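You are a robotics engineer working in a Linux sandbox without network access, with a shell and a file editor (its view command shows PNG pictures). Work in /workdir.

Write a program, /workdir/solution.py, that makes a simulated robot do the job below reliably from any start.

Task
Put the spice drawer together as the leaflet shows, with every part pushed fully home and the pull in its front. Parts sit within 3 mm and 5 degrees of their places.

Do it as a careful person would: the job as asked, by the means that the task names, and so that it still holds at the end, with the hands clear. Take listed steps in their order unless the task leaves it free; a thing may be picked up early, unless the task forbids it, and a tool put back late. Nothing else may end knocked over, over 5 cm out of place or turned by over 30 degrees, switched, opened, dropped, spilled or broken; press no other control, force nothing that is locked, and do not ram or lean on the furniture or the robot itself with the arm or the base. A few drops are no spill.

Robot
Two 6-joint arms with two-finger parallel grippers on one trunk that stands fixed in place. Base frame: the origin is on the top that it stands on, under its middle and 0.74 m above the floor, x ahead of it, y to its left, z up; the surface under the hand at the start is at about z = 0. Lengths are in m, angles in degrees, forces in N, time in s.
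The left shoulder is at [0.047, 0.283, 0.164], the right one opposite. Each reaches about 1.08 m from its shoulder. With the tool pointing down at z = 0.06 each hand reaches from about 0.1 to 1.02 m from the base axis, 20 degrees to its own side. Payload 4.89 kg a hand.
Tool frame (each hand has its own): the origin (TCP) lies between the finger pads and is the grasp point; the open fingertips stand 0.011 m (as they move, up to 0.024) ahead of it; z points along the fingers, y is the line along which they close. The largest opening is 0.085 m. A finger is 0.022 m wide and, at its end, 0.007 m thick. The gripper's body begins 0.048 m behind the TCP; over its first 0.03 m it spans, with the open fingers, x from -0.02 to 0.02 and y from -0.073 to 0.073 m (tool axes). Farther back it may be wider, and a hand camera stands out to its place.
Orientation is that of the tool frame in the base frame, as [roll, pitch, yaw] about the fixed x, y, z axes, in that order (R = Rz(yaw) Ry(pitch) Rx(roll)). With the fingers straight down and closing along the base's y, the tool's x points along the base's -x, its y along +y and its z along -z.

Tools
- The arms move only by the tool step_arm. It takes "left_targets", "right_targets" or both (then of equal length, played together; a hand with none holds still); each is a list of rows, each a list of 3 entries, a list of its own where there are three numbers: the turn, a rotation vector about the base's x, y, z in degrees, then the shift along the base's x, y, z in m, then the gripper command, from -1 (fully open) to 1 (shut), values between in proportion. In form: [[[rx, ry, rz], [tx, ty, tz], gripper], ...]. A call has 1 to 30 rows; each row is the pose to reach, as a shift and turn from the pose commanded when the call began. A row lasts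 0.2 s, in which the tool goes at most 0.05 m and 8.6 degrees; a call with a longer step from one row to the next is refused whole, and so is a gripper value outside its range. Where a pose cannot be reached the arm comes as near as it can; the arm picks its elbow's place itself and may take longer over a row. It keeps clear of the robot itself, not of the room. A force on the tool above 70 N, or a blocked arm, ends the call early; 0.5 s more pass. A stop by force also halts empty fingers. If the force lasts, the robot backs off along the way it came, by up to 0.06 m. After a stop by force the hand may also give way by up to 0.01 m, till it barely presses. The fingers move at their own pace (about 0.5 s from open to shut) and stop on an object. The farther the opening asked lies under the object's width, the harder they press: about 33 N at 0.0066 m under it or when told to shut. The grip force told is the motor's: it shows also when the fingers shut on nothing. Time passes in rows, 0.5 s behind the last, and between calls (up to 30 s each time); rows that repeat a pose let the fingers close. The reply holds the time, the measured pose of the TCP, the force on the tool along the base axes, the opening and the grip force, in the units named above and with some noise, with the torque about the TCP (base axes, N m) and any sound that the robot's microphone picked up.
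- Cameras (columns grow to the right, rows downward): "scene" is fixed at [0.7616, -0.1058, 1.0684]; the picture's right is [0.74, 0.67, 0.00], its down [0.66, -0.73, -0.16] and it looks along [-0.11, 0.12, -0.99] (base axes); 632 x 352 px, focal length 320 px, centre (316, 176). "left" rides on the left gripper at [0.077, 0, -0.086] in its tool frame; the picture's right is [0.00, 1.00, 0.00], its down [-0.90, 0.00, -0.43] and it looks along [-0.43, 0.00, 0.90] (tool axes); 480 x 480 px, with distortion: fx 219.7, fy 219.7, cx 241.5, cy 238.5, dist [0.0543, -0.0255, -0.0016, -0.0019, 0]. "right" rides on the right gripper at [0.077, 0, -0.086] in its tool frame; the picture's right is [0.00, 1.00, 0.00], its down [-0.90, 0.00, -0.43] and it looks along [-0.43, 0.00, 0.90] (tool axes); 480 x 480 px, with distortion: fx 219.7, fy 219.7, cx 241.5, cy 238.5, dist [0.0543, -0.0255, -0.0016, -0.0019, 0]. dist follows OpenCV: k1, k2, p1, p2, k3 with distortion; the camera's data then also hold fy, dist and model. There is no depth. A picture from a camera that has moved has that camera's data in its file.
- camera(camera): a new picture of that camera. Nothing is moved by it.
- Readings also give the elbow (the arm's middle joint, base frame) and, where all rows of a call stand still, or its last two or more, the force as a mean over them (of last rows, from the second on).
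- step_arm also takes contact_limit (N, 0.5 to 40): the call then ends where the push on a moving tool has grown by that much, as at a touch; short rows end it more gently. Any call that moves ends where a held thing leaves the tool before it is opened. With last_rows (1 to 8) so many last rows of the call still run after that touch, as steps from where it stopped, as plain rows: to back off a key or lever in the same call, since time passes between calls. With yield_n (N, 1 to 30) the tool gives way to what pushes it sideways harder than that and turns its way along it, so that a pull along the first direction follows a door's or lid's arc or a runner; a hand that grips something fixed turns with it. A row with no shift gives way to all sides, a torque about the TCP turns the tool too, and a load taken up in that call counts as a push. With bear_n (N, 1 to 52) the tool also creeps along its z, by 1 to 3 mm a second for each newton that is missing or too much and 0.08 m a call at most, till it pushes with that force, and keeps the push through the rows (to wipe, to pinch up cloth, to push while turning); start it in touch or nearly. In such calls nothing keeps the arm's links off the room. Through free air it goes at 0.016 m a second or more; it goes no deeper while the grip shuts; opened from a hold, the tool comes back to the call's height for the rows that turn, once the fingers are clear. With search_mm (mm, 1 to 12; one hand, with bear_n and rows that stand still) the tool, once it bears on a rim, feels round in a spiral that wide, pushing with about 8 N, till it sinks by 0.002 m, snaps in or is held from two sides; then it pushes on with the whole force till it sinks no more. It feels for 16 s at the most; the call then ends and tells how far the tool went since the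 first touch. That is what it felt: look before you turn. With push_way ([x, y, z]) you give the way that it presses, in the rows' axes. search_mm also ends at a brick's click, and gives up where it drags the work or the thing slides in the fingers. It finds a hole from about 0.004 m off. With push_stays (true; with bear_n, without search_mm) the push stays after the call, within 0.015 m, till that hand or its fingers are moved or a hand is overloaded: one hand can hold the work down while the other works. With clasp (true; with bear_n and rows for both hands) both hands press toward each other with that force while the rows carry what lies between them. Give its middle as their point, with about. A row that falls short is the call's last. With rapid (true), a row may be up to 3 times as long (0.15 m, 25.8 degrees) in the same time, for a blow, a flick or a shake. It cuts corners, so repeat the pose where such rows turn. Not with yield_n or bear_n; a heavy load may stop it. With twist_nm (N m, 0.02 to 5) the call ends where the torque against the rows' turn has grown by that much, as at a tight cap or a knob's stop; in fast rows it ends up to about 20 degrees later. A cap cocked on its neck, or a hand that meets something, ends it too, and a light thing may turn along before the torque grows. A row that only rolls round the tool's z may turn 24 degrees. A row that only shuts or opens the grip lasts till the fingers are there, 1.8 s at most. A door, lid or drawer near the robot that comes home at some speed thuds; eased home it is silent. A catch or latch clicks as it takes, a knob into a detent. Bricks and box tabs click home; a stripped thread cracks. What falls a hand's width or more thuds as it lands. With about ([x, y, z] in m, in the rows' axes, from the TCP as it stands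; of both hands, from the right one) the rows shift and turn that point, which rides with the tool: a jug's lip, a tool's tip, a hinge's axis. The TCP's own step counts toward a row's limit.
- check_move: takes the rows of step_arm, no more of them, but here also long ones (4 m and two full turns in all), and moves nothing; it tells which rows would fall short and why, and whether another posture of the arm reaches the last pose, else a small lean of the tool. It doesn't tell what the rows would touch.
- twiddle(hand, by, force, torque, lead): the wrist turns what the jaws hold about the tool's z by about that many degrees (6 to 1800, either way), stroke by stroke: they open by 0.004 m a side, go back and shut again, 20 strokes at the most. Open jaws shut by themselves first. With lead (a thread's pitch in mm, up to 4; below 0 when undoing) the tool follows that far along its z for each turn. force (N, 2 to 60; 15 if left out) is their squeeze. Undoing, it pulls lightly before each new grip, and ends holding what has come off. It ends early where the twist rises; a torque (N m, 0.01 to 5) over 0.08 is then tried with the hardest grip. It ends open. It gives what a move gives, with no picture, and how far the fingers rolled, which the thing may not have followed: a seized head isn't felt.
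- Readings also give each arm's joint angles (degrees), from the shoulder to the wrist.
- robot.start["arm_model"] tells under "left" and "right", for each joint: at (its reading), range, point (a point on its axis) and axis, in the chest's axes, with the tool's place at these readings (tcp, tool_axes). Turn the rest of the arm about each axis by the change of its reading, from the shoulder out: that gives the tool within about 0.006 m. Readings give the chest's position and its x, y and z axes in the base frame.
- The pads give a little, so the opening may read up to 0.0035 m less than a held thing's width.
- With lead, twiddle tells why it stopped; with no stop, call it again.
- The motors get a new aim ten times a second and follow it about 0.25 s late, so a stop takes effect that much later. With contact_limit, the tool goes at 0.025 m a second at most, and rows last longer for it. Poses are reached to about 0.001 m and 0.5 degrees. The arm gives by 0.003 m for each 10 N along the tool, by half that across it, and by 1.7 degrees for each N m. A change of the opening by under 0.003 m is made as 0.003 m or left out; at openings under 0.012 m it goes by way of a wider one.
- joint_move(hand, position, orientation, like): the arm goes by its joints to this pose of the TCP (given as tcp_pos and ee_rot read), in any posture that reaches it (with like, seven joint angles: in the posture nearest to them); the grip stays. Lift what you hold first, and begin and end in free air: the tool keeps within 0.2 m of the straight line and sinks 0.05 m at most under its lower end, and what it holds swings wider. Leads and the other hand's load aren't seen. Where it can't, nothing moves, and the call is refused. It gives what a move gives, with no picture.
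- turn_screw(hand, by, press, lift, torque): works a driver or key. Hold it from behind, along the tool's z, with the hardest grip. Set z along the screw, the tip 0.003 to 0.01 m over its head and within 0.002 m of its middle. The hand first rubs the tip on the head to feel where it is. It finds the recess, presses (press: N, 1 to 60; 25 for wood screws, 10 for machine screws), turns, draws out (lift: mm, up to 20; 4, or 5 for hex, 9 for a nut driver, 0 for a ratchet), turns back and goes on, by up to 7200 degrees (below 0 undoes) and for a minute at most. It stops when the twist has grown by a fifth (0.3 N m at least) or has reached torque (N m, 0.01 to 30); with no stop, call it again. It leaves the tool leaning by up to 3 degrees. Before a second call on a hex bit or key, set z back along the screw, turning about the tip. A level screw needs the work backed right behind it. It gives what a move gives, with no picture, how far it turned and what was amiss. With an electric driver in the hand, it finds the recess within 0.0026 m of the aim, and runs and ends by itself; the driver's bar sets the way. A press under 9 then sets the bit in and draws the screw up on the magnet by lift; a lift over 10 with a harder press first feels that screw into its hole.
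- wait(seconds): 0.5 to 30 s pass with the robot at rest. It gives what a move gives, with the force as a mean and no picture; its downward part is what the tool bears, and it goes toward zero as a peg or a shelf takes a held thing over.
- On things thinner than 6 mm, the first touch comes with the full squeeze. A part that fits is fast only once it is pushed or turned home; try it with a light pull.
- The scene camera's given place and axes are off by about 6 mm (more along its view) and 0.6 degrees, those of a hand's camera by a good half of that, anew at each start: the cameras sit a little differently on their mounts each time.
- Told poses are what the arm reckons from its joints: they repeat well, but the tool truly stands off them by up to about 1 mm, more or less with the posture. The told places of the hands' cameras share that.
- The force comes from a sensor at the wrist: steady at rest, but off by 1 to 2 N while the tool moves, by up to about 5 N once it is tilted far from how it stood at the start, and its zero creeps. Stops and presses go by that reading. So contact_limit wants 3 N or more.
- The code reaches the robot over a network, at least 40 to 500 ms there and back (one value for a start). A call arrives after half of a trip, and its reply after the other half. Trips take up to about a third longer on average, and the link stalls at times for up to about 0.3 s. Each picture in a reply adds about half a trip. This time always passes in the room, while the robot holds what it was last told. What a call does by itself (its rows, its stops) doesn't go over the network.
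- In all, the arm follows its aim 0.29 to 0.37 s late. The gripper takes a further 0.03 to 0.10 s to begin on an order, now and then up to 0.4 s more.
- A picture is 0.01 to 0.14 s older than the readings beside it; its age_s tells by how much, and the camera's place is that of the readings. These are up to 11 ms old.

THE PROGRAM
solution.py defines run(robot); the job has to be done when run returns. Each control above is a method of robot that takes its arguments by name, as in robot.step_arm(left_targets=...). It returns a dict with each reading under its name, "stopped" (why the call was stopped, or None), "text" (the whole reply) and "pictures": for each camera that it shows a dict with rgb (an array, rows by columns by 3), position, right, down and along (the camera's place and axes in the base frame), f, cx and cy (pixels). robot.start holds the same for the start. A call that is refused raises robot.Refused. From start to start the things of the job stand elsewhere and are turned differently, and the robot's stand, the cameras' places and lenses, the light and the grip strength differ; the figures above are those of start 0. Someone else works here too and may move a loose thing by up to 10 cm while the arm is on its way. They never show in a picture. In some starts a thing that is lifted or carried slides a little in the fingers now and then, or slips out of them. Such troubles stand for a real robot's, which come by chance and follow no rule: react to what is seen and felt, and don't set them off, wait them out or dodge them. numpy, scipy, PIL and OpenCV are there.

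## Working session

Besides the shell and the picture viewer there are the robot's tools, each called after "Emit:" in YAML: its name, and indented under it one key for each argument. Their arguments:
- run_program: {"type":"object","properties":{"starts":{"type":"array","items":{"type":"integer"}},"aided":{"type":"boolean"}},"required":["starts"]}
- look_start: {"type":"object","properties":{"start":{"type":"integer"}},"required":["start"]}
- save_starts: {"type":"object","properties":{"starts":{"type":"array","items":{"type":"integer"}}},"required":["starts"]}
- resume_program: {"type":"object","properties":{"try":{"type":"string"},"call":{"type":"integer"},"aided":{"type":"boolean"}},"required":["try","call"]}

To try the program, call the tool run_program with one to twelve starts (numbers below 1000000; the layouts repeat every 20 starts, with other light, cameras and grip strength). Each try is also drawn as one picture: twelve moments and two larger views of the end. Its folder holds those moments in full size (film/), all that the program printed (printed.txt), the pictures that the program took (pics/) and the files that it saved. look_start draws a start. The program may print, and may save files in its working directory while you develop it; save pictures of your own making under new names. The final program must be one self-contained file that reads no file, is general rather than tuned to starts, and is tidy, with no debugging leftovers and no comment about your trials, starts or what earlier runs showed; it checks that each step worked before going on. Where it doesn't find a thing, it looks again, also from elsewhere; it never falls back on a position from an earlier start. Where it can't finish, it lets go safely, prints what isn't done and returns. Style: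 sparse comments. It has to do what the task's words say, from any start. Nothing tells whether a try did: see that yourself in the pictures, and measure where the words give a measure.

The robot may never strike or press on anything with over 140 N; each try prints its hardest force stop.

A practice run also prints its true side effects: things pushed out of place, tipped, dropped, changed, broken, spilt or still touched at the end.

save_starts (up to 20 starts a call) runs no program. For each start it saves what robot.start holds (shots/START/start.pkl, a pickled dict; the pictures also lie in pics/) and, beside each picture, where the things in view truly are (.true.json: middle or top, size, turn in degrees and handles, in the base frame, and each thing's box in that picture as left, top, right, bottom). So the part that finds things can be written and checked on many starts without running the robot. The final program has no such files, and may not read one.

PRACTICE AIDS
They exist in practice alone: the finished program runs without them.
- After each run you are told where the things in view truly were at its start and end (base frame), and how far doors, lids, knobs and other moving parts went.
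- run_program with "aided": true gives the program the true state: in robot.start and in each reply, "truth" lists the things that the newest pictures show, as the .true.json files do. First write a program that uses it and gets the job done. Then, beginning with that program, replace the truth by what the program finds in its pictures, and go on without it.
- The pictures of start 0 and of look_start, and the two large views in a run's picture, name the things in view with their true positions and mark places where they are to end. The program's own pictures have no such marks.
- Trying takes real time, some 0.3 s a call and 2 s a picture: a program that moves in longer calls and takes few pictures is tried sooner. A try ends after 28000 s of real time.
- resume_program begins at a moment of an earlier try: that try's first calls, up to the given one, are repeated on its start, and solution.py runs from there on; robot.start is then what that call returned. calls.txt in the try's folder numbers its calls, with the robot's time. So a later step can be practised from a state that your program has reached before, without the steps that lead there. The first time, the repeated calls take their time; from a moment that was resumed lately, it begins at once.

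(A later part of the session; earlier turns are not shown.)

```bash
cd /workdir && wc -l src/*.py dev/*.py && cat src/a_geom.py src/b_kit.py
```

```text
  135 src/a_geom.py
   49 src/b_kit.py
  214 src/c1_vision.py
  120 src/c2_search.py
  183 src/d_arm.py
  124 src/e_scene.py
  192 src/f_job.py
   27 dev/dbg.py
  102 dev/dims.py
   11 dev/e1.py
   43 dev/e2.py
   47 dev/e3.py
   19 dev/e4.py
  160 dev/e5.py
   16 dev/e6.py
   59 dev/hooks.py
   42 dev/lib.py
   15 dev/mont.py
    7 dev/o1.py
   15 dev/off.py
   37 dev/ortho.py
   14 dev/survey_only.py
    7 dev/t_board.py
   23 dev/t_cal.py
   27 dev/t_cal2.py
    7 dev/t_leaf.py
   11 dev/t_leaf2.py
   12 dev/t_leaf3.py
    6 dev/t_post.py
    7 dev/t_s2.py
   15 dev/t_s3.py
   26 dev/t_survey.py
 1772 total
"""Assembles the spice drawer kit with two arms. Lengths are in mm, angles in degrees, forces in N."""
from functools import cached_property
from itertools import product

import cv2
import numpy as np
from scipy.spatial import ConvexHull, cKDTree
from scipy.spatial.transform import Rotation


# ---------------------------------------------------------------- poses

def pose(shift=(0, 0, 0), turn=(0, 0, 0)):
    """A pose from a shift and a rotation vector, or a stack of poses from arrays of them."""
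    R = Rotation.from_rotvec(np.radians(turn)).as_matrix()
    T = np.tile(np.eye(4), R.shape[:-2] + (1, 1))
    T[..., :3, :3], T[..., :3, 3] = R, shift
    return T


def at(x=0.0, y=0.0, z=0.0, yaw=0.0):
    return pose((x, y, z), (0, 0, yaw))


def inv(T):
    out = np.eye(4)
    out[:3, :3] = T[:3, :3].T
    out[:3, 3] = -T[:3, :3].T @ T[:3, 3]
    return out


def apply(T, points):
    shift = T[:3, 3] if T.ndim == 2 else T[:, None, :3, 3]
    return np.asarray(points, float) @ np.swapaxes(T[..., :3, :3], -1, -2) + shift


def turn_of(T):
    return Rotation.from_matrix(T[:3, :3]).as_rotvec(degrees=True)


def yaw_of(T):
    return np.degrees(np.arctan2(T[1, 0], T[0, 0]))


def wrap(angle):
    return (angle + 180) % 360 - 180


def norm(v):
    return np.linalg.norm(v, axis=-1)


# ---------------------------------------------------------------- shapes

def box(x, y, z):
    return np.array([(a, b, c) for a in x for b in y for c in z], float)


def upright(outline, z):
    return np.array([(a, b, c) for a, b in outline for c in z], float)


def lathe(profile, sides=24):
    angles = np.arange(sides) * 2 * np.pi / sides
    return np.array([(x, r * np.cos(a), r * np.sin(a)) for x, r in profile for a in angles])


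def hull_planes(points):
    hull = ConvexHull(points)
    _, first, face = np.unique(np.round(hull.equations, 4) + 0.0, axis=0, return_index=True, return_inverse=True)
    return hull, hull.equations[first], face.ravel()


class Shape:
    """A union of convex solids, with points sampled along its outer edges."""

    def __init__(self, solids, spacing=2.0):
        self.solids = solids
        self.corners = np.vstack(solids)
        self.low, self.high = self.corners.min(0), self.corners.max(0)
        self.middle = (self.low + self.high) / 2
        hulls = [hull_planes(s) for s in solids]
        self.planes = [h[1] for h in hulls]
        points, ways, faces, source = [], [], [], []
        for k, (hull, planes, face) in enumerate(hulls):
            for i, triangle in enumerate(hull.simplices):
                for corner, j in enumerate(hull.neighbors[i]):
                    if face[i] >= face[j]:
                        continue
                    ia, ib = np.delete(triangle, corner)
                    a, b = solids[k][ia], solids[k][ib]
                    n = max(1, round(norm(b - a) / spacing))
                    t = (np.arange(n) + 0.5) / n
                    p = a + t[:, None] * (b - a)
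                    free = np.ones(n, bool)
                    for m, other in enumerate(self.planes):
                        if m != k:
                            free &= (p @ other[:, :3].T + other[:, 3]).max(1) > 0.02
                    points += list(p[free])
                    ways += [(b - a) / norm(b - a)] * free.sum()
                    faces += [(planes[face[i], :3], planes[face[j], :3])] * free.sum()
                    source += [(k, ia, ib, u) for u in t[free]]
        self.points, self.ways, self.faces = np.array(points), np.array(ways), np.array(faces)
        self.source = source
        self.sharp = (self.faces[:, 0] * self.faces[:, 1]).sum(1) < 0.5

    def holds(self, points, depth=0.0):
        return np.any([(points @ planes[:, :3].T + planes[:, 3]).max(1) < -depth for planes in self.planes], axis=0)

    def resting(self, turn):
        """The pose, turned so, that rests on z = 0 with its middle over the origin."""
        T = pose(turn=turn)
        T[:3, 3] = -np.r_[apply(T, self.middle)[:2], apply(T, self.corners)[:, 2].min()]
        return T

    def outline(self, T):
        """Edge samples that bound the shape at this pose as seen from above, their directions, and their height."""
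        up = self.faces @ T[2, :3] > 0.05
        i = np.nonzero((up[:, 0] != up[:, 1]) & ~self.hides(1e5 * T[2, :3], self.points))[0]
        points = apply(T, self.points[i])
        height = np.median(points[:, 2])
        level = np.abs(points[:, 2] - height) < 6
        return points[level], self.ways[i[level]] @ T[:3, :3].T, height

    def hides(self, eye, points, margin=0.0):
        """Which of the points are hidden from the eye; both are in the shape's frame."""
        hidden = np.zeros(len(points), bool)
        for planes in self.planes:
            start = points @ planes[:, :3].T + planes[:, 3] + 0.03 - margin
            rate = (eye - points) @ planes[:, :3].T
            t = -start / np.where(np.abs(rate) < 1e-9, 1e-9, rate)
            enter = np.where(rate < 0, t, 0).max(1)
            leave = np.where(rate > -1e-9, t, 1).min(1)
            hidden |= (enter < leave) & (leave < 1)
        return hidden


# ---------------------------------------------------------------- the kit

# Parts stand on z = 0 of their own frames, a side with its dovetail at the origin.
# The drawer's frame is that of its front, with x pointing out of the drawer.
BOARD_TOP, RAIL_TOP = 9.0, 18.0
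SIDE_Y, SIDE_END, BACK_DADO, CROSS_DADO = 57.1, -170.0, -155.0, -77.0
SLAT_WIDTH, SLAT_Z, FLOOR_Z, HOLE_Z = 48.3, 5.2, 11.0, 32.2


def front_solids():
    solids = [box((-0.7, 9), (-70, 70), (0, 58)), box((-5.1, -0.7), (-3.4, 3.4), (0, 58)),
              box((-9, -5.1), (-3.4, 3.4), (0, 10.5))]
    for s in (1, -1):
        inner = [(-9, s * (SIDE_Y - 3.4)), (-0.7, s * (SIDE_Y - 5.05))]
        outer = [(-9, s * (SIDE_Y + 3.4)), (-0.7, s * (SIDE_Y + 5.05))]
        solids += [upright(inner + [(-9, s * 3.4), (-0.7, s * 3.4)], (0, 58)),
                   upright(outer + [(-9, s * 70), (-0.7, s * 70)], (0, 58)), upright(inner + outer, (0, 5))]
    return solids


def side_solids(s):
    solids = [box((SIDE_END, -4.4), (0, 5), (0, 52)), upright([(-4.4, -3), (-4.4, 3), (4, 4.6), (4, -4.6)], (5.4, 52))]
    rear = [((SIDE_END, BACK_DADO - 5.4), -5), ((BACK_DADO - 5.4, BACK_DADO + 5.4), -1)]
    upper = [((BACK_DADO + 5.4, CROSS_DADO - 3.4), -5), ((CROSS_DADO - 3.4, CROSS_DADO + 3.4), -2), ((CROSS_DADO + 3.4, -4.4), -5)]
    solids += [box(x, (y, 0), (11.6, 52)) for x, y in rear + upper]
    solids += [box(x, (y, 0), (0, 5)) for x, y in rear + [((BACK_DADO + 5.4, -4.4), -5)]]
    return [p * (1, s, 1) for p in solids]


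def notched_solids(half_thick, half_length, height, middle_x, middle_z):
    x = (-half_thick, half_thick)
    return [box(x, (-half_length, -3.45), (0, height)), box(x, (3.45, half_length), (0, height)),
            box(middle_x, (-3.45, 3.45), middle_z)]


BOARD = Shape([box((-170, 170), (-430, 430), (0, BOARD_TOP))], spacing=5.0)
LEAFLET = Shape([np.array([(x, y, z) for x, z in ((96, 2), (-44, 264), (-45, 263)) for y in (-210, 210)], float)], spacing=8.0)
EASEL = np.array([(foot + (-45 - foot) * z / 264, y, z)
                  for foot, y, z in product((96, -96), np.linspace(-210, 210, 29), np.linspace(0, 264, 20))])
FRONT = Shape(front_solids())
SIDES = {s: Shape(side_solids(s)) for s in (1, -1)}
BACK = Shape(notched_solids(4.9, 55.7, 51.6, (-4.9, 1), (0, 51.6)))
LONG = Shape(notched_solids(2.9, 76, 35.7, (-2.9, 2.9), (0, 18)))
SHORT = Shape(notched_solids(2.9, 54.6, 35.7, (-2.9, 2.9), (18, 35.7)))
SLAT = Shape([np.vstack([box((-24.15, 24.15), (-56.5, 56.5), (1, 4.9)), box((-22.7, 22.7), (-56.5, 56.5), (0, 5.9))])])
PULL = Shape([lathe([(-19, 4.2), (-18, 5), (-7, 5)]), lathe([(-7, 8.5), (-5, 8.5), (-1, 5.6)]), lathe([(-1, 5.6), (3, 6.6)]),
              lathe([(3, 6.6), (6.8, 13), (15.2, 13), (19, 9.3)])], spacing=1.0)
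```

```bash
cd /workdir && cat src/c1_vision.py src/c2_search.py
```

```text
# ---------------------------------------------------------------- pictures and pose fitting

class Link:
    """A pose that a fit may adjust."""

    def __init__(self, T):
        self.T = np.array(T, float)


def chain_pose(chain):
    T = np.eye(4)
    for link in chain:
        T = T @ link.T
    return T


class Part(Link):
    """T is the pose on its parent: the base (None), an arm that holds it, or the drawer's front."""

    def __init__(self, name, shape, thickness=0.0, home=np.eye(4)):
        super().__init__(np.eye(4))
        self.name, self.shape, self.thickness, self.home = name, shape, thickness, home
        self.parent = None
        self.known = False

    def chain(self, view=None):
        if self.parent is None:
            return [self]
        if isinstance(self.parent, Part):
            return self.parent.chain(view) + [self]
        return [view.tools[self.parent] if view else Link(self.parent.error @ self.parent.pose), self]

    def pose(self, view=None):
        return chain_pose(self.chain(view))

    @property
    def middle(self):
        return apply(self.pose(), self.shape.middle)

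    def attach(self, parent):
        T = self.pose()
        self.parent = parent
        self.T = inv(chain_pose(self.chain()[:-1])) @ T

    def play(self, deviations):
        """Six standard deviations along the parent's axes, restated along the part's own."""
        return np.sqrt(np.reshape(deviations, (2, 3)) ** 2 @ self.T[:3, :3] ** 2).ravel()


def camera_pose(picture):
    T = np.eye(4)
    T[:3, :3] = Rotation.from_matrix(np.array([picture[k] for k in ("right", "down", "along")]).T).as_matrix()
    T[:3, 3] = 1000 * np.asarray(picture["position"])
    return T


def hand_shape(width):
    """The room that a gripper and its wrist take, in the tool frame."""
    w, tip = width / 2, fingertip(width)
    solids = [box((-40, 40), (-45, 45), (-260, -70)), box((-22, 22), (-46, 46), (-70, -46)), box((40, 100), (-24, 24), (-135, -92))]
    for s in (1, -1):
        solids += [box((-11.5, 11.5), (s * (w - 0.3), s * (w + 9)), (tip - 39, tip + 0.5)),
                   np.vstack([box((-20, 20), (s * (w + 2), s * (w + 27)), (tip - 60, tip - 44)),
                              box((-14, 14), (s * (w + 2), s * (w + 15)), (tip - 36,)),
                              box((-20, 20), (s * 8, s * (50 + 0.6 * w)), (-75, -55))])]
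    return Shape(solids, spacing=15)


def pads_shape(width):
    tip = fingertip(width)
    return Shape([box((-11, 11), (s * width / 2, s * (width / 2 + 7)), (tip - 37.5, tip)) for s in (1, -1)], spacing=1.0)


def fingertip(width):
    """How far the fingertips stand ahead of the TCP."""
    return np.sqrt(57.15 ** 2 - (width / 2 - 5.3) ** 2) - 33.4


class View:
    """A picture with the poses of the camera and of both hands."""

    def __init__(self, picture, arm, tools, hands):
        self.rgb = np.asarray(picture["rgb"])
        self.ycc = cv2.GaussianBlur(cv2.cvtColor(self.rgb.astype(np.float32), cv2.COLOR_RGB2YCrCb), (0, 0), 0.6)
        self.size = np.array(self.rgb.shape[1::-1])
        self.focal = np.array([picture["f"], picture.get("fy", picture["f"])])
        self.centre = np.array([picture["cx"], picture["cy"]])
        self.dist = picture.get("dist", np.zeros(5))
        self.arm, self.tools, self.hands = arm, tools, hands
        self.chain = [tools[arm], arm.mount] if arm else [Link(camera_pose(picture))]

    def pose(self):
        return chain_pose(self.chain)

    def pixels(self, q):
        """Pixels of points given in the camera's frame; far outside the picture for points that it can't see."""
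        depth = np.maximum(q[..., 2], 1e-3)
        x, y = np.clip(q[..., 0] / depth, -1.5, 1.5), np.clip(q[..., 1] / depth, -1.5, 1.5)
        k1, k2, p1, p2, k3 = self.dist
        r = np.minimum(x * x + y * y, 2.6)
        f = 1 + r * (k1 + r * (k2 + r * k3))
        uv = np.stack([x * f + 2 * p1 * x * y + p2 * (r + 2 * x * x), y * f + p1 * (r + 2 * y * y) + 2 * p2 * x * y], -1)
        return np.where(q[..., 2:] > 5, uv * self.focal + self.centre, -1000)

    def inside(self, uv, border=4):
        return ((uv > border) & (uv < self.size - 1 - border)).all(-1)

    def clear(self, points, parts):
        """Which of the points (base frame) neither a part nor a hand hides."""
        eye = self.pose()[:3, 3]
        left = np.arange(len(points))
        blocks = [(self.hands[a], self.tools[a].T, 0.7) for a in self.hands] + [(p.shape, p.pose(self), 0) for p in parts]
        for shape, T, margin in blocks:
            local = inv(T)
            e, p = apply(local, eye), apply(local, points[left])
            way = p - e
            t = np.clip(way @ (shape.middle - e) / (way * way).sum(1), 0, 1)
            near = np.nonzero(norm(e + t[:, None] * way - shape.middle) < norm(shape.high - shape.middle) + 1)[0]
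            left = np.delete(left, near[shape.hides(e, p[near], margin)])
        clear = np.zeros(len(points), bool)
        clear[left] = True
        return clear

    def edges(self, wanted, parts):
        """Per wanted part, the edge samples that should show here, well apart from other edges."""
        camera = self.pose()
        found = []
        for part in wanted:
            shape, T = part.shape, part.pose(self)
            facing = np.einsum("nkd,nd->nk", shape.faces, apply(inv(T), camera[:3, 3]) - shape.points) > 0
            uv = self.pixels(apply(inv(camera) @ T, shape.points))
            i = np.nonzero(self.inside(uv) & ((facing[:, 0] != facing[:, 1]) | (facing[:, 0] & shape.sharp)))[0]
            i = i[self.clear(apply(T, shape.points[i]), parts)]
            along = self.pixels(apply(inv(camera) @ T, shape.points[i] + 0.1 * shape.ways[i])) - uv[i]
            found.append((part, i, uv[i], along[:, ::-1] * (-1, 1) / np.maximum(norm(along), 1e-9)[:, None]))
        uv, normal = (np.vstack([f[k] for f in found]) for k in (2, 3))
        pairs = cKDTree(uv).query_pairs(4.5, output_type="ndarray")
        alone = np.ones(len(uv), bool)
        for k in (0, 1):
            gap = np.abs(((uv[pairs[:, 0]] - uv[pairs[:, 1]]) * normal[pairs[:, k]]).sum(1))
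            parallel = np.abs((normal[pairs[:, 0]] * normal[pairs[:, 1]]).sum(1)) > 0.8
            alone[pairs[(gap > 0.4) & (gap < 3) & parallel, k]] = False
        keep = np.split(alone, np.cumsum([len(f[1]) for f in found])[:-1])
        return [(part, i[k], uv[k], normal[k]) for (part, i, uv, normal), k in zip(found, keep) if k.sum() > 2]

    @cached_property
    def edge_distances(self):
        """For twelve directions, how far each pixel is from an edge that runs that way."""
        dx, dy = (cv2.Sobel(self.ycc, cv2.CV_32F, *d) for d in ((1, 0), (0, 1)))
        edge = cv2.Canny(dx.astype(np.int16), dy.astype(np.int16), 18, 36, L2gradient=True) > 0
        way = np.degrees(np.arctan2(2 * (dx * dy).sum(2), (dx * dx - dy * dy).sum(2))) + 180
        return np.array([cv2.distanceTransform((~edge | (np.abs(wrap(way - 30 * k)) > 32)).astype(np.uint8), cv2.DIST_L2, 3)
                         for k in range(12)])

    def edge_gap(self, q, further):
        """Pixels from each point (camera frame) to the nearest edge that runs toward the further point."""
        uv = self.pixels(q)
        way = self.pixels(further) - uv
        k = np.round(np.degrees(np.arctan2(way[..., 1], way[..., 0])) / 15).astype(int) % 12
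        u, v = np.moveaxis(np.clip(np.round(uv).astype(int), 0, self.size - 1), -1, 0)
        return np.where(self.inside(uv), self.edge_distances[k, v, u], 9)

    def offsets(self, uv, normal, reach):
        """Signed distance in pixels to the likeliest edge along each normal, and that edge's strength."""
        s = np.arange(-reach - 1, reach + 1.01, 0.25)
        profile = 0
        for k in (-1, 0, 1):
            m = ((uv + k * normal[:, ::-1] * (1, -1))[:, None] + s[:, None] * normal[:, None]).astype(np.float32)
            profile = profile + cv2.remap(self.ycc, m[..., 0], m[..., 1], cv2.INTER_CUBIC, borderMode=cv2.BORDER_REPLICATE) / 3
        slope, s = norm(profile[:, 4:] - profile[:, :-4]), s[2:-2]
        mid = slope[:, 1:-1]
        score = ((mid >= slope[:, :-2]) & (mid > slope[:, 2:])) * np.minimum(mid, 20 + 0.2 * mid) * np.exp(-0.5 * (s[1:-1] / reach) ** 2)
        best, rows = score.argmax(1) + 1, np.arange(len(uv))
        a, b, c = (slope[rows, best + k] for k in (-1, 0, 1))
        seen = score.max(1) > 2.5
        return np.where(seen, s[best] + 0.125 * (a - c) / np.minimum(a - 2 * b + c, -1e-6), reach), b * seen


def fit(views, wanted, parts, free, reaches=(4, 2.5, 1.5, 1.5)):
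    """Moves the free links (link: its six standard deviations) until the wanted parts' edges lie on those in the views.

    Returns for each wanted part the share of its edges that are met, and how many samples could be seen."""
    links = list(free)
    before = [link.T.copy() for link in links]
    stiffness = 1 / np.concatenate([free[link] for link in links]).astype(float) ** 2
    for reach in reaches:
        moved = [inv(T) @ link.T for T, link in zip(before, links)]
        H = np.diag(stiffness)
        g = -stiffness * np.concatenate([np.r_[T[:3, 3], turn_of(T)] for T in moved])
        tally = {part: np.zeros(2) for part in wanted}
        for view in views:
            camera = view.pose()
            for part, i, uv, normal in view.edges(wanted, parts):
                error, strength = view.offsets(uv, normal, reach)
                tally[part] += ((np.abs(error) < 0.8) & (strength > 5)).sum(), len(i)
                weight = np.minimum(strength / 15, 1) ** 2 / (1 + (4 * error / reach) ** 2) ** 2 / (0.4 * reach) ** 2
                world = apply(part.pose(view), part.shape.points[i])
                q = apply(inv(camera), world)
                slope = np.stack([((view.pixels(q + 0.01 * d) - uv) * normal).sum(1) for d in np.eye(3)], 1) / 0.01
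                slope = slope @ camera[:3, :3].T
                J = np.zeros((len(i), len(g)))
                for chain, sign in ((part.chain(view), 1), (view.chain, -1)):
                    for n, link in enumerate(chain):
                        if link in free:
                            frame = chain_pose(chain[:n + 1])
                            local, k = slope @ frame[:3, :3], 6 * links.index(link)
                            J[:, k:k + 6] += sign * np.c_[local, np.radians(np.cross(apply(inv(frame), world), local))]
                H += J.T @ (J * weight[:, None])
                g += J.T @ (weight * error)
        for link, step in zip(links, np.linalg.solve(H, g).reshape(-1, 6)):
            link.T = link.T @ pose(step[:3], step[3:])
    return {part: (met / max(count, 1), int(count)) for part, (met, count) in tally.items()}


# ---------------------------------------------------------------- searching

RESTING = (1.5, 1.5, 0.2, 0.1, 0.1, 1.5)


def grid(counts):
    return np.array(list(product(*(range(-n, n + 1) for n in counts))), float)


def scan(views, wanted, parts, link, span, step, frame=np.eye(4), blur=3.0):
    """Tries a grid of moves of the link about a frame on it, leaves it where the edges agree best and returns that score."""
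    samples, of_camera = [], link in views[0].chain
    for view in views:
        points, ways, to_camera = [], [], np.eye(4)
        for part, i, _, _ in view.edges(wanted, parts):
            if not of_camera:
                chain = part.chain(view)
                to_camera = inv(view.pose()) @ chain_pose(chain[:chain.index(link) + 1]) @ frame
            T = inv(view.pose() @ to_camera) @ part.pose(view)
            points.append(apply(T, part.shape.points[i]))
            ways.append(part.shape.ways[i] @ T[:3, :3].T)
        if points:
            every = 1 + sum(map(len, points)) // 140
            samples.append((view, to_camera, np.vstack(points)[::every], np.vstack(ways)[::every], every))
    if not samples:
        return 0.0
    step = np.repeat(step, 3)
    moves, around = grid(np.round(span / step).astype(int)) * step, grid(np.sign(span))
    for blur in (blur, 0.6 * blur, 0.35 * blur):
        score = 0
        for view, to_camera, points, ways, every in samples:
            T = to_camera @ pose(moves[:, :3], moves[:, 3:])
            score = score + every * np.exp(-0.5 * (view.edge_gap(apply(T, points), apply(T, points + ways)) / blur) ** 2).sum(1)
        best, step = moves[np.argsort(-score)[:12]], step * 0.4
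        moves = (best[:, None] + around * step).reshape(-1, 6)
    move = frame @ pose(best[0, :3], best[0, 3:]) @ inv(frame)
    link.T = link.T @ (inv(move) if of_camera else move)
    return score.max() / sum(every * len(points) for _, _, points, _, every in samples)


def edge_field(views, parts, low, high, z, scale):
    """Edges of all views laid onto a level plane, as doubled directions; those that truly lie in the plane add up."""
    x, y = np.meshgrid(np.arange(low[0], high[0], scale), np.arange(low[1], high[1], scale))
    points = np.dstack([x, y, np.full(x.shape, z)])
    field, total = 0, 1e-6
    for view in views:
        q = apply(inv(view.pose()), points)
        uv = view.pixels(q).astype(np.float32)
        coarse = points[2::4, 2::4] - (0, 0, 2)
        clear = view.clear(coarse.reshape(-1, 3), parts).reshape(coarse.shape[:2]).astype(np.float32)
        weight = view.inside(uv) * cv2.resize(clear, x.shape[::-1]) / np.maximum(norm(q), 250) ** 2
        flat = cv2.GaussianBlur(cv2.remap(view.ycc, uv[..., 0], uv[..., 1], cv2.INTER_LINEAR), (0, 0), 0.5)
        dx, dy = (cv2.Sobel(flat, cv2.CV_32F, *d, scale=0.125) for d in ((1, 0), (0, 1)))
        tensor = np.dstack([(dx * dx - dy * dy).sum(2), 2 * (dx * dy).sum(2)])
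        field = field + tensor * (weight / ((dx * dx + dy * dy).sum(2) + 40))[..., None]
        total = total + weight
    return (field / total[..., None]).astype(np.float32)


def candidates(views, parts, shape, rest, low, high, scale=2.0, count=4):
    """The likeliest places, but for a half turn, of a shape that rests as given with its middle between two corners."""
    points, ways, height = shape.outline(rest)
    radius = int(norm(points[:, :2]).max() / scale) + 2
    low, high = low - radius * scale, high + radius * scale
    field = edge_field(views, parts, low, high, height, scale)
    doubled = 2 * np.arctan2(ways[:, 0], -ways[:, 1])
    yaws = np.arange(0, 180, np.clip(130 / radius, 1.5, 10))
    scores = []
    for yaw in yaws:
        template = np.zeros((2 * radius + 1, 2 * radius + 1, 2), np.float32)
        u, v = np.round(apply(at(yaw=yaw), points)[:, :2] / scale + radius).astype(int).T
        np.add.at(template, (v, u), np.c_[np.cos(doubled + np.radians(2 * yaw)), np.sin(doubled + np.radians(2 * yaw))] / len(points))
        scores.append(cv2.matchTemplate(field, template, cv2.TM_CCORR))
    score, best = np.max(scores, 0), np.argmax(scores, 0)
    found = []
    for _ in range(count):
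        v, u = np.unravel_index(score.argmax(), score.shape)
        found.append(at(*(low + scale * (radius + np.array([u, v]))), 0, yaws[best[v, u]]))
        score[max(v - 5, 0):v + 6, max(u - 5, 0):u + 6] = -1
    return found


def level_frame(part):
    return inv(part.pose()) @ at(*part.middle, yaw_of(part.pose()))


def overlaps(part, others):
    points = apply(part.pose(), part.shape.points)
    return any(other.shape.holds(apply(inv(other.pose()), points), -1).mean() > 0.15 for other in others)


def best_views(views, point, count=4):
    seeing = [v for v in views if v.inside(v.pixels(apply(inv(v.pose()), point)), 20) and v.clear(point[None], [])[0]]
    return sorted(seeing, key=lambda v: norm(v.pose()[:3, 3] - point))[:count]


def search(views, part, others, rests, low, high):
    """Puts the part where it explains the views best, and tells how sure that is, from 0 to 1."""
    tries, results = [], [(0.0, part.T)]
    for rest in rests:
        for place, half in product(candidates(views, others, part.shape, rest, low, high), (0, 180)):
            part.T = place @ at(yaw=half) @ rest
            near = best_views(views, part.middle)
            if near and not overlaps(part, others):
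                tries.append((scan(near, [part], others + [part], part, (3, 3, 0, 0, 0, 2), (3, 2), inv(rest)), part.T, near))
    for _, part.T, near in sorted(tries, key=lambda t: -t[0])[:3]:
        share, count = fit(near, [part], others + [part], {part: part.play(RESTING)}, (3, 2, 1.5))[part]
        results.append((share * count / (count + 20), part.T))
    sure, part.T = max(results, key=lambda r: r[0])
    return sure


def paper_only(picture):
    """The picture with all that is bright and colourless in white, print included, and the rest in black."""
    rgb = np.asarray(picture["rgb"], np.float32)
    paper = (rgb.min(2) > 0.62 * np.percentile(rgb, 99)) & (rgb.min(2) > 0.8 * rgb.max(2))
    mask = cv2.morphologyEx(paper.astype(np.uint8), cv2.MORPH_CLOSE, np.ones((7, 7)))
    return dict(picture, rgb=np.dstack([200 * cv2.morphologyEx(mask, cv2.MORPH_OPEN, np.ones((5, 5)))] * 3))
```

```bash
cd /workdir && cat src/d_arm.py src/e_scene.py
```

```text
# ---------------------------------------------------------------- arms

DOWN = pose(turn=(0, 180, 0))
CLEAR_Z = 150.0


class Trouble(Exception):
    """A step did not work out."""


def hand(x=0.0, y=0.0, z=0.0, heading=0.0, lean=0.0):
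    """A tool pose with the fingers down, the camera behind it as seen along the heading."""
    return at(x, y, z, heading) @ pose(turn=(lean, 0, 0)) @ DOWN


def from_angles(position, angles):
    T = pose(position)
    T[:3, :3] = Rotation.from_euler("xyz", angles, degrees=True).as_matrix()
    return T


def angles_of(T):
    return Rotation.from_matrix(T[:3, :3]).as_euler("xyz", degrees=True)


def snap(T):
    """The arm takes its aims in whole millimetres and half degrees."""
    return from_angles(np.round(T[:3, 3]), np.round(2 * angles_of(T)) / 2)


def distance(A, B):
    return norm(A[:3, 3] - B[:3, 3]) + norm(turn_of(A @ inv(B)))


def between(A, B, pace, swing):
    shift, turn = B[:3, 3] - A[:3, 3], turn_of(B @ inv(A))
    n = max(1, int(np.ceil(max(norm(shift) / pace, norm(turn) / swing) - 1e-6)))
    shares = np.arange(1, n + 1)[:, None] / n
    return list(pose(A[:3, 3] + shares * shift, shares * turn) @ pose(turn=turn_of(A)))


class Arm:
    def __init__(self, rig, name):
        self.rig, self.name = rig, name
        self.side = 1 if name == "left" else -1
        self.command = -1.0
        self.aim = self.pose
        self.held = None
        self.foot = 1000 * (np.array(rig.state["arm_model"][name]["point"][0]) + rig.state["chest position"])
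        self.error = np.eye(4)
        self.told_mount = inv(self.pose) @ camera_pose(rig.state["pictures"][name])
        self.mount = Link(self.told_mount)

    def read(self, key):
        return self.rig.state[f"{self.name}_{key}"]

    @property
    def pose(self):
        return from_angles(1000 * np.array(self.read("tcp_pos")), self.read("ee_rot"))

    @property
    def width(self):
        return 1000 * self.read("gripper_width")

    @property
    def force(self):
        return np.array(self.read("contact_force"))

    @property
    def torque(self):
        return np.array(self.read("wrist_torque"))

    @property
    def other(self):
        return self.rig.arms[self.side > 0]

    def azimuth(self, wrist):
        way = wrist[:2] - self.foot[:2]
        return np.degrees(np.arctan2(way[1], way[0]) + self.side * np.arcsin(min(134 / norm(way), 1)))

    def posture(self, T):
        """At this tool pose: how far the arm is stretched, how far its last joint is turned, and its links as capsules."""
        wrist = apply(T, (0, 0, -242))
        ahead, across, up = at(yaw=self.azimuth(wrist))[:3, :3].T
        out, back = self.side * across, np.cross(across, T[:3, 2])
        back /= norm(back)
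        shoulder, knuckle = self.foot - 138 * out, wrist + 100 * back
        stretch = norm(knuckle - shoulder)
        lift = np.arctan2((knuckle - shoulder) @ ahead, knuckle[2] - shoulder[2])
        lift -= np.arccos(np.clip((425 ** 2 + stretch ** 2 - 392 ** 2) / (2 * 425 * stretch), -1, 1))
        elbow = shoulder + 425 * (np.sin(lift) * ahead + np.cos(lift) * up)
        links = [(shoulder + 100 * out, shoulder - 20 * out, 60), (shoulder, elbow, 50), (elbow + 131 * out, knuckle + 127 * out, 40),
                 (knuckle + 140 * out, knuckle, 40), (knuckle, wrist, 40), (wrist, apply(T, (0, 0, -70)), 45),
                 (*apply(T, [(0, 0, -110), (75, 0, -110)]), 30)]
        return stretch, np.degrees(np.arctan2(back @ T[:3, 1], back @ T[:3, 0])), links

    def twist(self, T):
        return self.posture(T)[1]

    def strain(self, T, obstacle):
        """How deep the arm would reach into the obstacle's points at this pose; very large if it can't take the pose."""
        stretch, twist, links = self.posture(T)
        if not 170 < stretch < 805 or abs(twist) > 168:
            return 500.0
        return max(0.0, *(radius - obstacle.query(np.linspace(a, b, 20))[0].min() for a, b, radius in links))

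    def play(self, poses, **options):
        """Runs the poses as rows; tells why they were stopped, if they were."""
        base = self.aim
        rows = [[turn_of(T @ inv(base)).tolist(), ((T[:3, 3] - base[:3, 3]) / 1000).tolist(), self.command] for T in poses]
        self.rig.state = self.rig.robot.step_arm(**{self.name + "_targets": rows}, **options)
        stopped = self.rig.state["stopped"]
        self.aim = poses[-1]
        if stopped:
            path = [T for a, b in zip([base] + poses, poses) for T in between(a, b, 0.2, 0.2)]
            self.aim = min(path, key=lambda T: distance(T, self.pose))
        if distance(self.aim, self.pose) > 15 and (stopped or norm(self.force) < 10):
            self.aim = self.pose
        if self.held and self.width < 0.5 * self.held.thickness:
            part = self.let_go()
            part.known = False
            raise Trouble(f"the {part.name} slipped out of the fingers")
        return stopped

    def go(self, *targets, pace=40.0, rest=0, **options):
        stops = [self.aim] + [snap(T) for T in targets]
        poses = [T for a, b in zip(stops, stops[1:]) for T in between(a, b, pace, 8.0)] + stops[-1:] * rest
        for k in range(0, len(poses), 30):
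            stopped = self.play(poses[k:k + 30], **options)
            if stopped:
                return stopped

    def shift(self, shift, **options):
        return self.go(pose(shift) @ self.aim, **options)

    def travel(self, T, rest=2):
        """Backs off clear of the work, goes across, turning the way that the wrist allows, and comes in to T."""
        stops = [T]
        if distance(self.aim, T) > 12:
            up, over = (P @ at(z=max(CLEAR_Z - P[2, 3], 0) / min(P[2, 2], -0.5)) for P in (self.aim, T))
            stops = [up, over, T]
            if abs(self.twist(up) - self.twist(over)) > 110:
                middle = (up[:3, 3] + over[:3, 3]) / 2
                stops.insert(1, hand(*middle, (self.twist(up) + self.twist(over)) / 2 + self.azimuth(middle)))
        if self.go(*stops, rest=rest) or distance(self.pose, T) > 6:
            raise Trouble(f"the {self.name} hand did not get where it should")

    def set_opening(self, width):
        self.command = float(np.clip(1 - 2 * width / 85, -1, 1))
        self.play([self.aim])

    def grip(self, part):
        self.set_opening(0)
        if abs(self.width - part.thickness) > 3.5:
            raise Trouble(f"the fingers did not close on the {part.name}")
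        self.held = part
        part.attach(self)

    def let_go(self):
        part, self.held = self.held, None
        part.attach(None)
        return part


class Rig:
    def __init__(self, robot):
        self.robot, self.state = robot, robot.start
        self.arms = [Arm(self, "left"), Arm(self, "right")]

    def views(self, *cameras, pictures=None):
        """Views from the given hands' cameras; None stands for the scene camera."""
        tools = {arm: Link(arm.pose) for arm in self.arms}
        hands = {arm: hand_shape(arm.width) for arm in self.arms}
        views = []
        for arm in cameras:
            name = arm.name if arm else "scene"
            picture = (pictures or self.robot.camera(camera=name)["pictures"])[name]
            if arm:
                tools[arm].T = camera_pose(picture) @ inv(arm.told_mount)
            views.append(View(picture, arm, tools, hands))
        return views


# ---------------------------------------------------------------- keeping track of the parts

STEADY = (0.5, 0.5, 0.5, 0.06, 0.06, 0.06)
HELD = (1.5, 0.4, 1.5, 0.3, 1.5, 0.3)
SEATED = (0.5, 0.8, 0.1, 0.2, 0.1, 0.8)


def recognised(met, parts, least):
    share, count = np.array([met[part] for part in parts]).T
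    return count.sum() > 25 and share @ count / count.sum() > least and (share[count > 60] > least - 0.2).all()


class Bench:
    """Where the board, the leaflet and the parts are, and the looking that finds it out."""

    def __init__(self, robot):
        self.rig = Rig(robot)
        self.arms = self.rig.arms
        self.board, self.leaflet = Part("board", BOARD), Part("leaflet", LEAFLET)
        self.front = Part("front", FRONT, 18)
        self.sides = {s: Part(f"{name} side", SIDES[s], 10, at(-5, s * SIDE_Y)) for s, name in ((1, "right"), (-1, "left"))}
        self.slats = [Part(f"{name} slat", SLAT, 48, at(-9 - (k + 0.5) * SLAT_WIDTH, 0, SLAT_Z))
                      for k, name in enumerate(("first", "second", "third"))]
        self.back = Part("back", BACK, 10, at(BACK_DADO - 5))
        self.long = Part("long divider", LONG, 6, at(CROSS_DADO - 5, 0, FLOOR_Z, 90))
        self.short = Part("short divider", SHORT, 6, at(CROSS_DADO - 5, 0, FLOOR_Z))
        self.pull = Part("pull", PULL, 26, at(16, 0, HOLE_Z))
        self.parts = [self.front, *self.sides.values(), *self.slats, self.back, self.long, self.short, self.pull]
        self.easel = None

    @property
    def known(self):
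        return [part for part in self.parts if part.known]

    @property
    def drawer(self):
        return [self.front] + [part for part in self.parts if part.parent is self.front]

    def park(self, arm):
        place = hand(520, 220 * arm.side, 480)
        if distance(arm.aim, place) > 5:
            arm.travel(place, rest=0)

    def survey(self):
        """Finds the board and the leaflet, calibrates the hands' cameras and finds the parts."""
        pictures = self.rig.state["pictures"]
        views = self.rig.views(None, *self.arms, pictures=pictures)
        for arm in self.arms:
            pads = Part("pads", pads_shape(arm.width))
            pads.parent = arm
            bare = View(pictures[arm.name], arm, views[0].tools, {})
            scan([bare], [pads], [pads], arm.mount, (12, 12, 12, 0, 0, 0), (3, 1), blur=4)
        place = candidates(views, [], BOARD, np.eye(4), np.array([200, -400]), np.array([900, 400]), 8.0, 1)[0]
        self.board.T = place @ at(yaw=180 * (place[0, 0] < 0))
        self.leaflet.T = self.board.T @ at(-340)
        papers = self.rig.views(None, *self.arms, pictures={name: paper_only(p) for name, p in pictures.items()})
        scan(papers, [self.leaflet], [self.leaflet], self.leaflet, (84, 204, 0, 0, 0, 28), (12, 4), blur=5)
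        self.easel = cKDTree(apply(self.leaflet.T, EASEL))

        views = self.tour()
        scan(views, [self.board], [self.board], self.board, (15, 15, 0, 0, 0, 3), (3, 1), blur=4)
        free = {self.board: (5, 5, 0.3, 0.05, 0.05, 1)}
        free.update({arm.mount: (2, 2, 2, 0.5, 0.5, 0.5) for arm in self.arms})
        free.update({view.tools[view.arm]: STEADY for view in views})
        met = fit(views, [self.board], [self.board], free, (6, 5, 4, 4, 2.5, 2.5, 1.5, 1.5))
        if not recognised(met, [self.board], 0.5):
            raise Trouble("the kit's board was not found")
        corners = apply(self.board.T, BOARD.corners)[:, :2]
        for part in sorted(self.parts, key=lambda part: -norm(part.shape.high - part.shape.low)):
            laid_out = at(z=RAIL_TOP if part.shape is SLAT else BOARD_TOP) @ part.shape.resting((0, 0, 0))
            part.known = search(views, part, self.known, [laid_out], corners.min(0), corners.max(0)) > 0.6
        free.update({part: part.play(RESTING) for part in self.known})
        fit(views, self.known + [self.board], self.known + [self.board], free, (2.5, 1.5, 1.5))

    def tour(self):
        """Views of the whole board; a hand leans where its arm would else touch the leaflet."""
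        views = []
        for arm in self.arms:
            s = arm.side
            self.park(arm.other)
            for T in (hand(0, 250 * s, 175, 90 * s), hand(-10, 250 * s, 175), hand(10, 70 * s, 150, 0, -30 * s), hand(0, 130 * s, 175, -90 * s)):
                leaning = [self.board.T @ pose((0, 290 * s, 0), (lean * s, 0, 0)) @ at(y=-290 * s) @ T for lean in (0, 10, 20)]
                T = min(leaning, key=lambda T: max(arm.strain(T, self.easel), 5))
                if arm.strain(T, self.easel) < 100:
                    arm.travel(T, rest=3)
                    views += self.rig.views(arm)
        return views

    def refine(self, views, wanted):
        free = {link: STEADY for link in views[0].tools.values()}
        for part in wanted:
            free[part] = part.play(RESTING if part.parent is None else SEATED if part.parent is self.front else HELD)
        met = fit(views, wanted, self.known, free, (5, 4, 2.5, 1.5, 1.5))
        for view in views:
            view.arm.error = view.tools[view.arm].T @ inv(view.arm.pose)
        return met

    def look_at_loose(self, arm, part):
        views = self.rig.views(arm)
        scan(views, [part], self.known, part, (15, 15, 0, 0, 0, 9), (3, 3), level_frame(part))
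        part.known = recognised(self.refine(views, [part]), [part], 0.6)

    def look_at_drawer(self, new=None, span=None):
        """Both hands look at the drawer, at what one of them holds, and for a newly set part within a span of its place."""
        views = self.rig.views(*self.arms)
        self.front.T = at(*self.front.T[:2, 3], BOARD_TOP, yaw_of(self.front.T))
        for part in self.drawer[1:]:
            place = part.home if part in self.sides.values() else part.T
            part.T = at(*place[:2, 3], part.home[2, 3], yaw_of(part.T))
        held = [arm.held for arm in self.arms if arm.held]
        for part in held:
            scan(views, [part], self.known, part, (12, 0, 12, 0, 18, 0), (3, 3), inv(part.T) @ at(z=8))
        middle = at(-60 * (len(self.drawer) > 1))
        scan(views, [p for p in self.drawer if p is not new], self.known, self.front, (18, 12, 0, 0, 0, 6), (3, 1.5), middle)
        if new:
            scan(views, [new], self.known, new, span, (3, 3), at(*new.shape.middle))
        met = self.refine(views, self.drawer + held)
        if not recognised(met, [p for p in self.drawer if p is not new and p.shape is not SLAT], 0.55):
            raise Trouble("the drawer is not as it was")
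        for part in held + [new] * bool(new):
            if not recognised(met, [part], 0.45):
                raise Trouble(f"the {part.name} is not where it should be")
```

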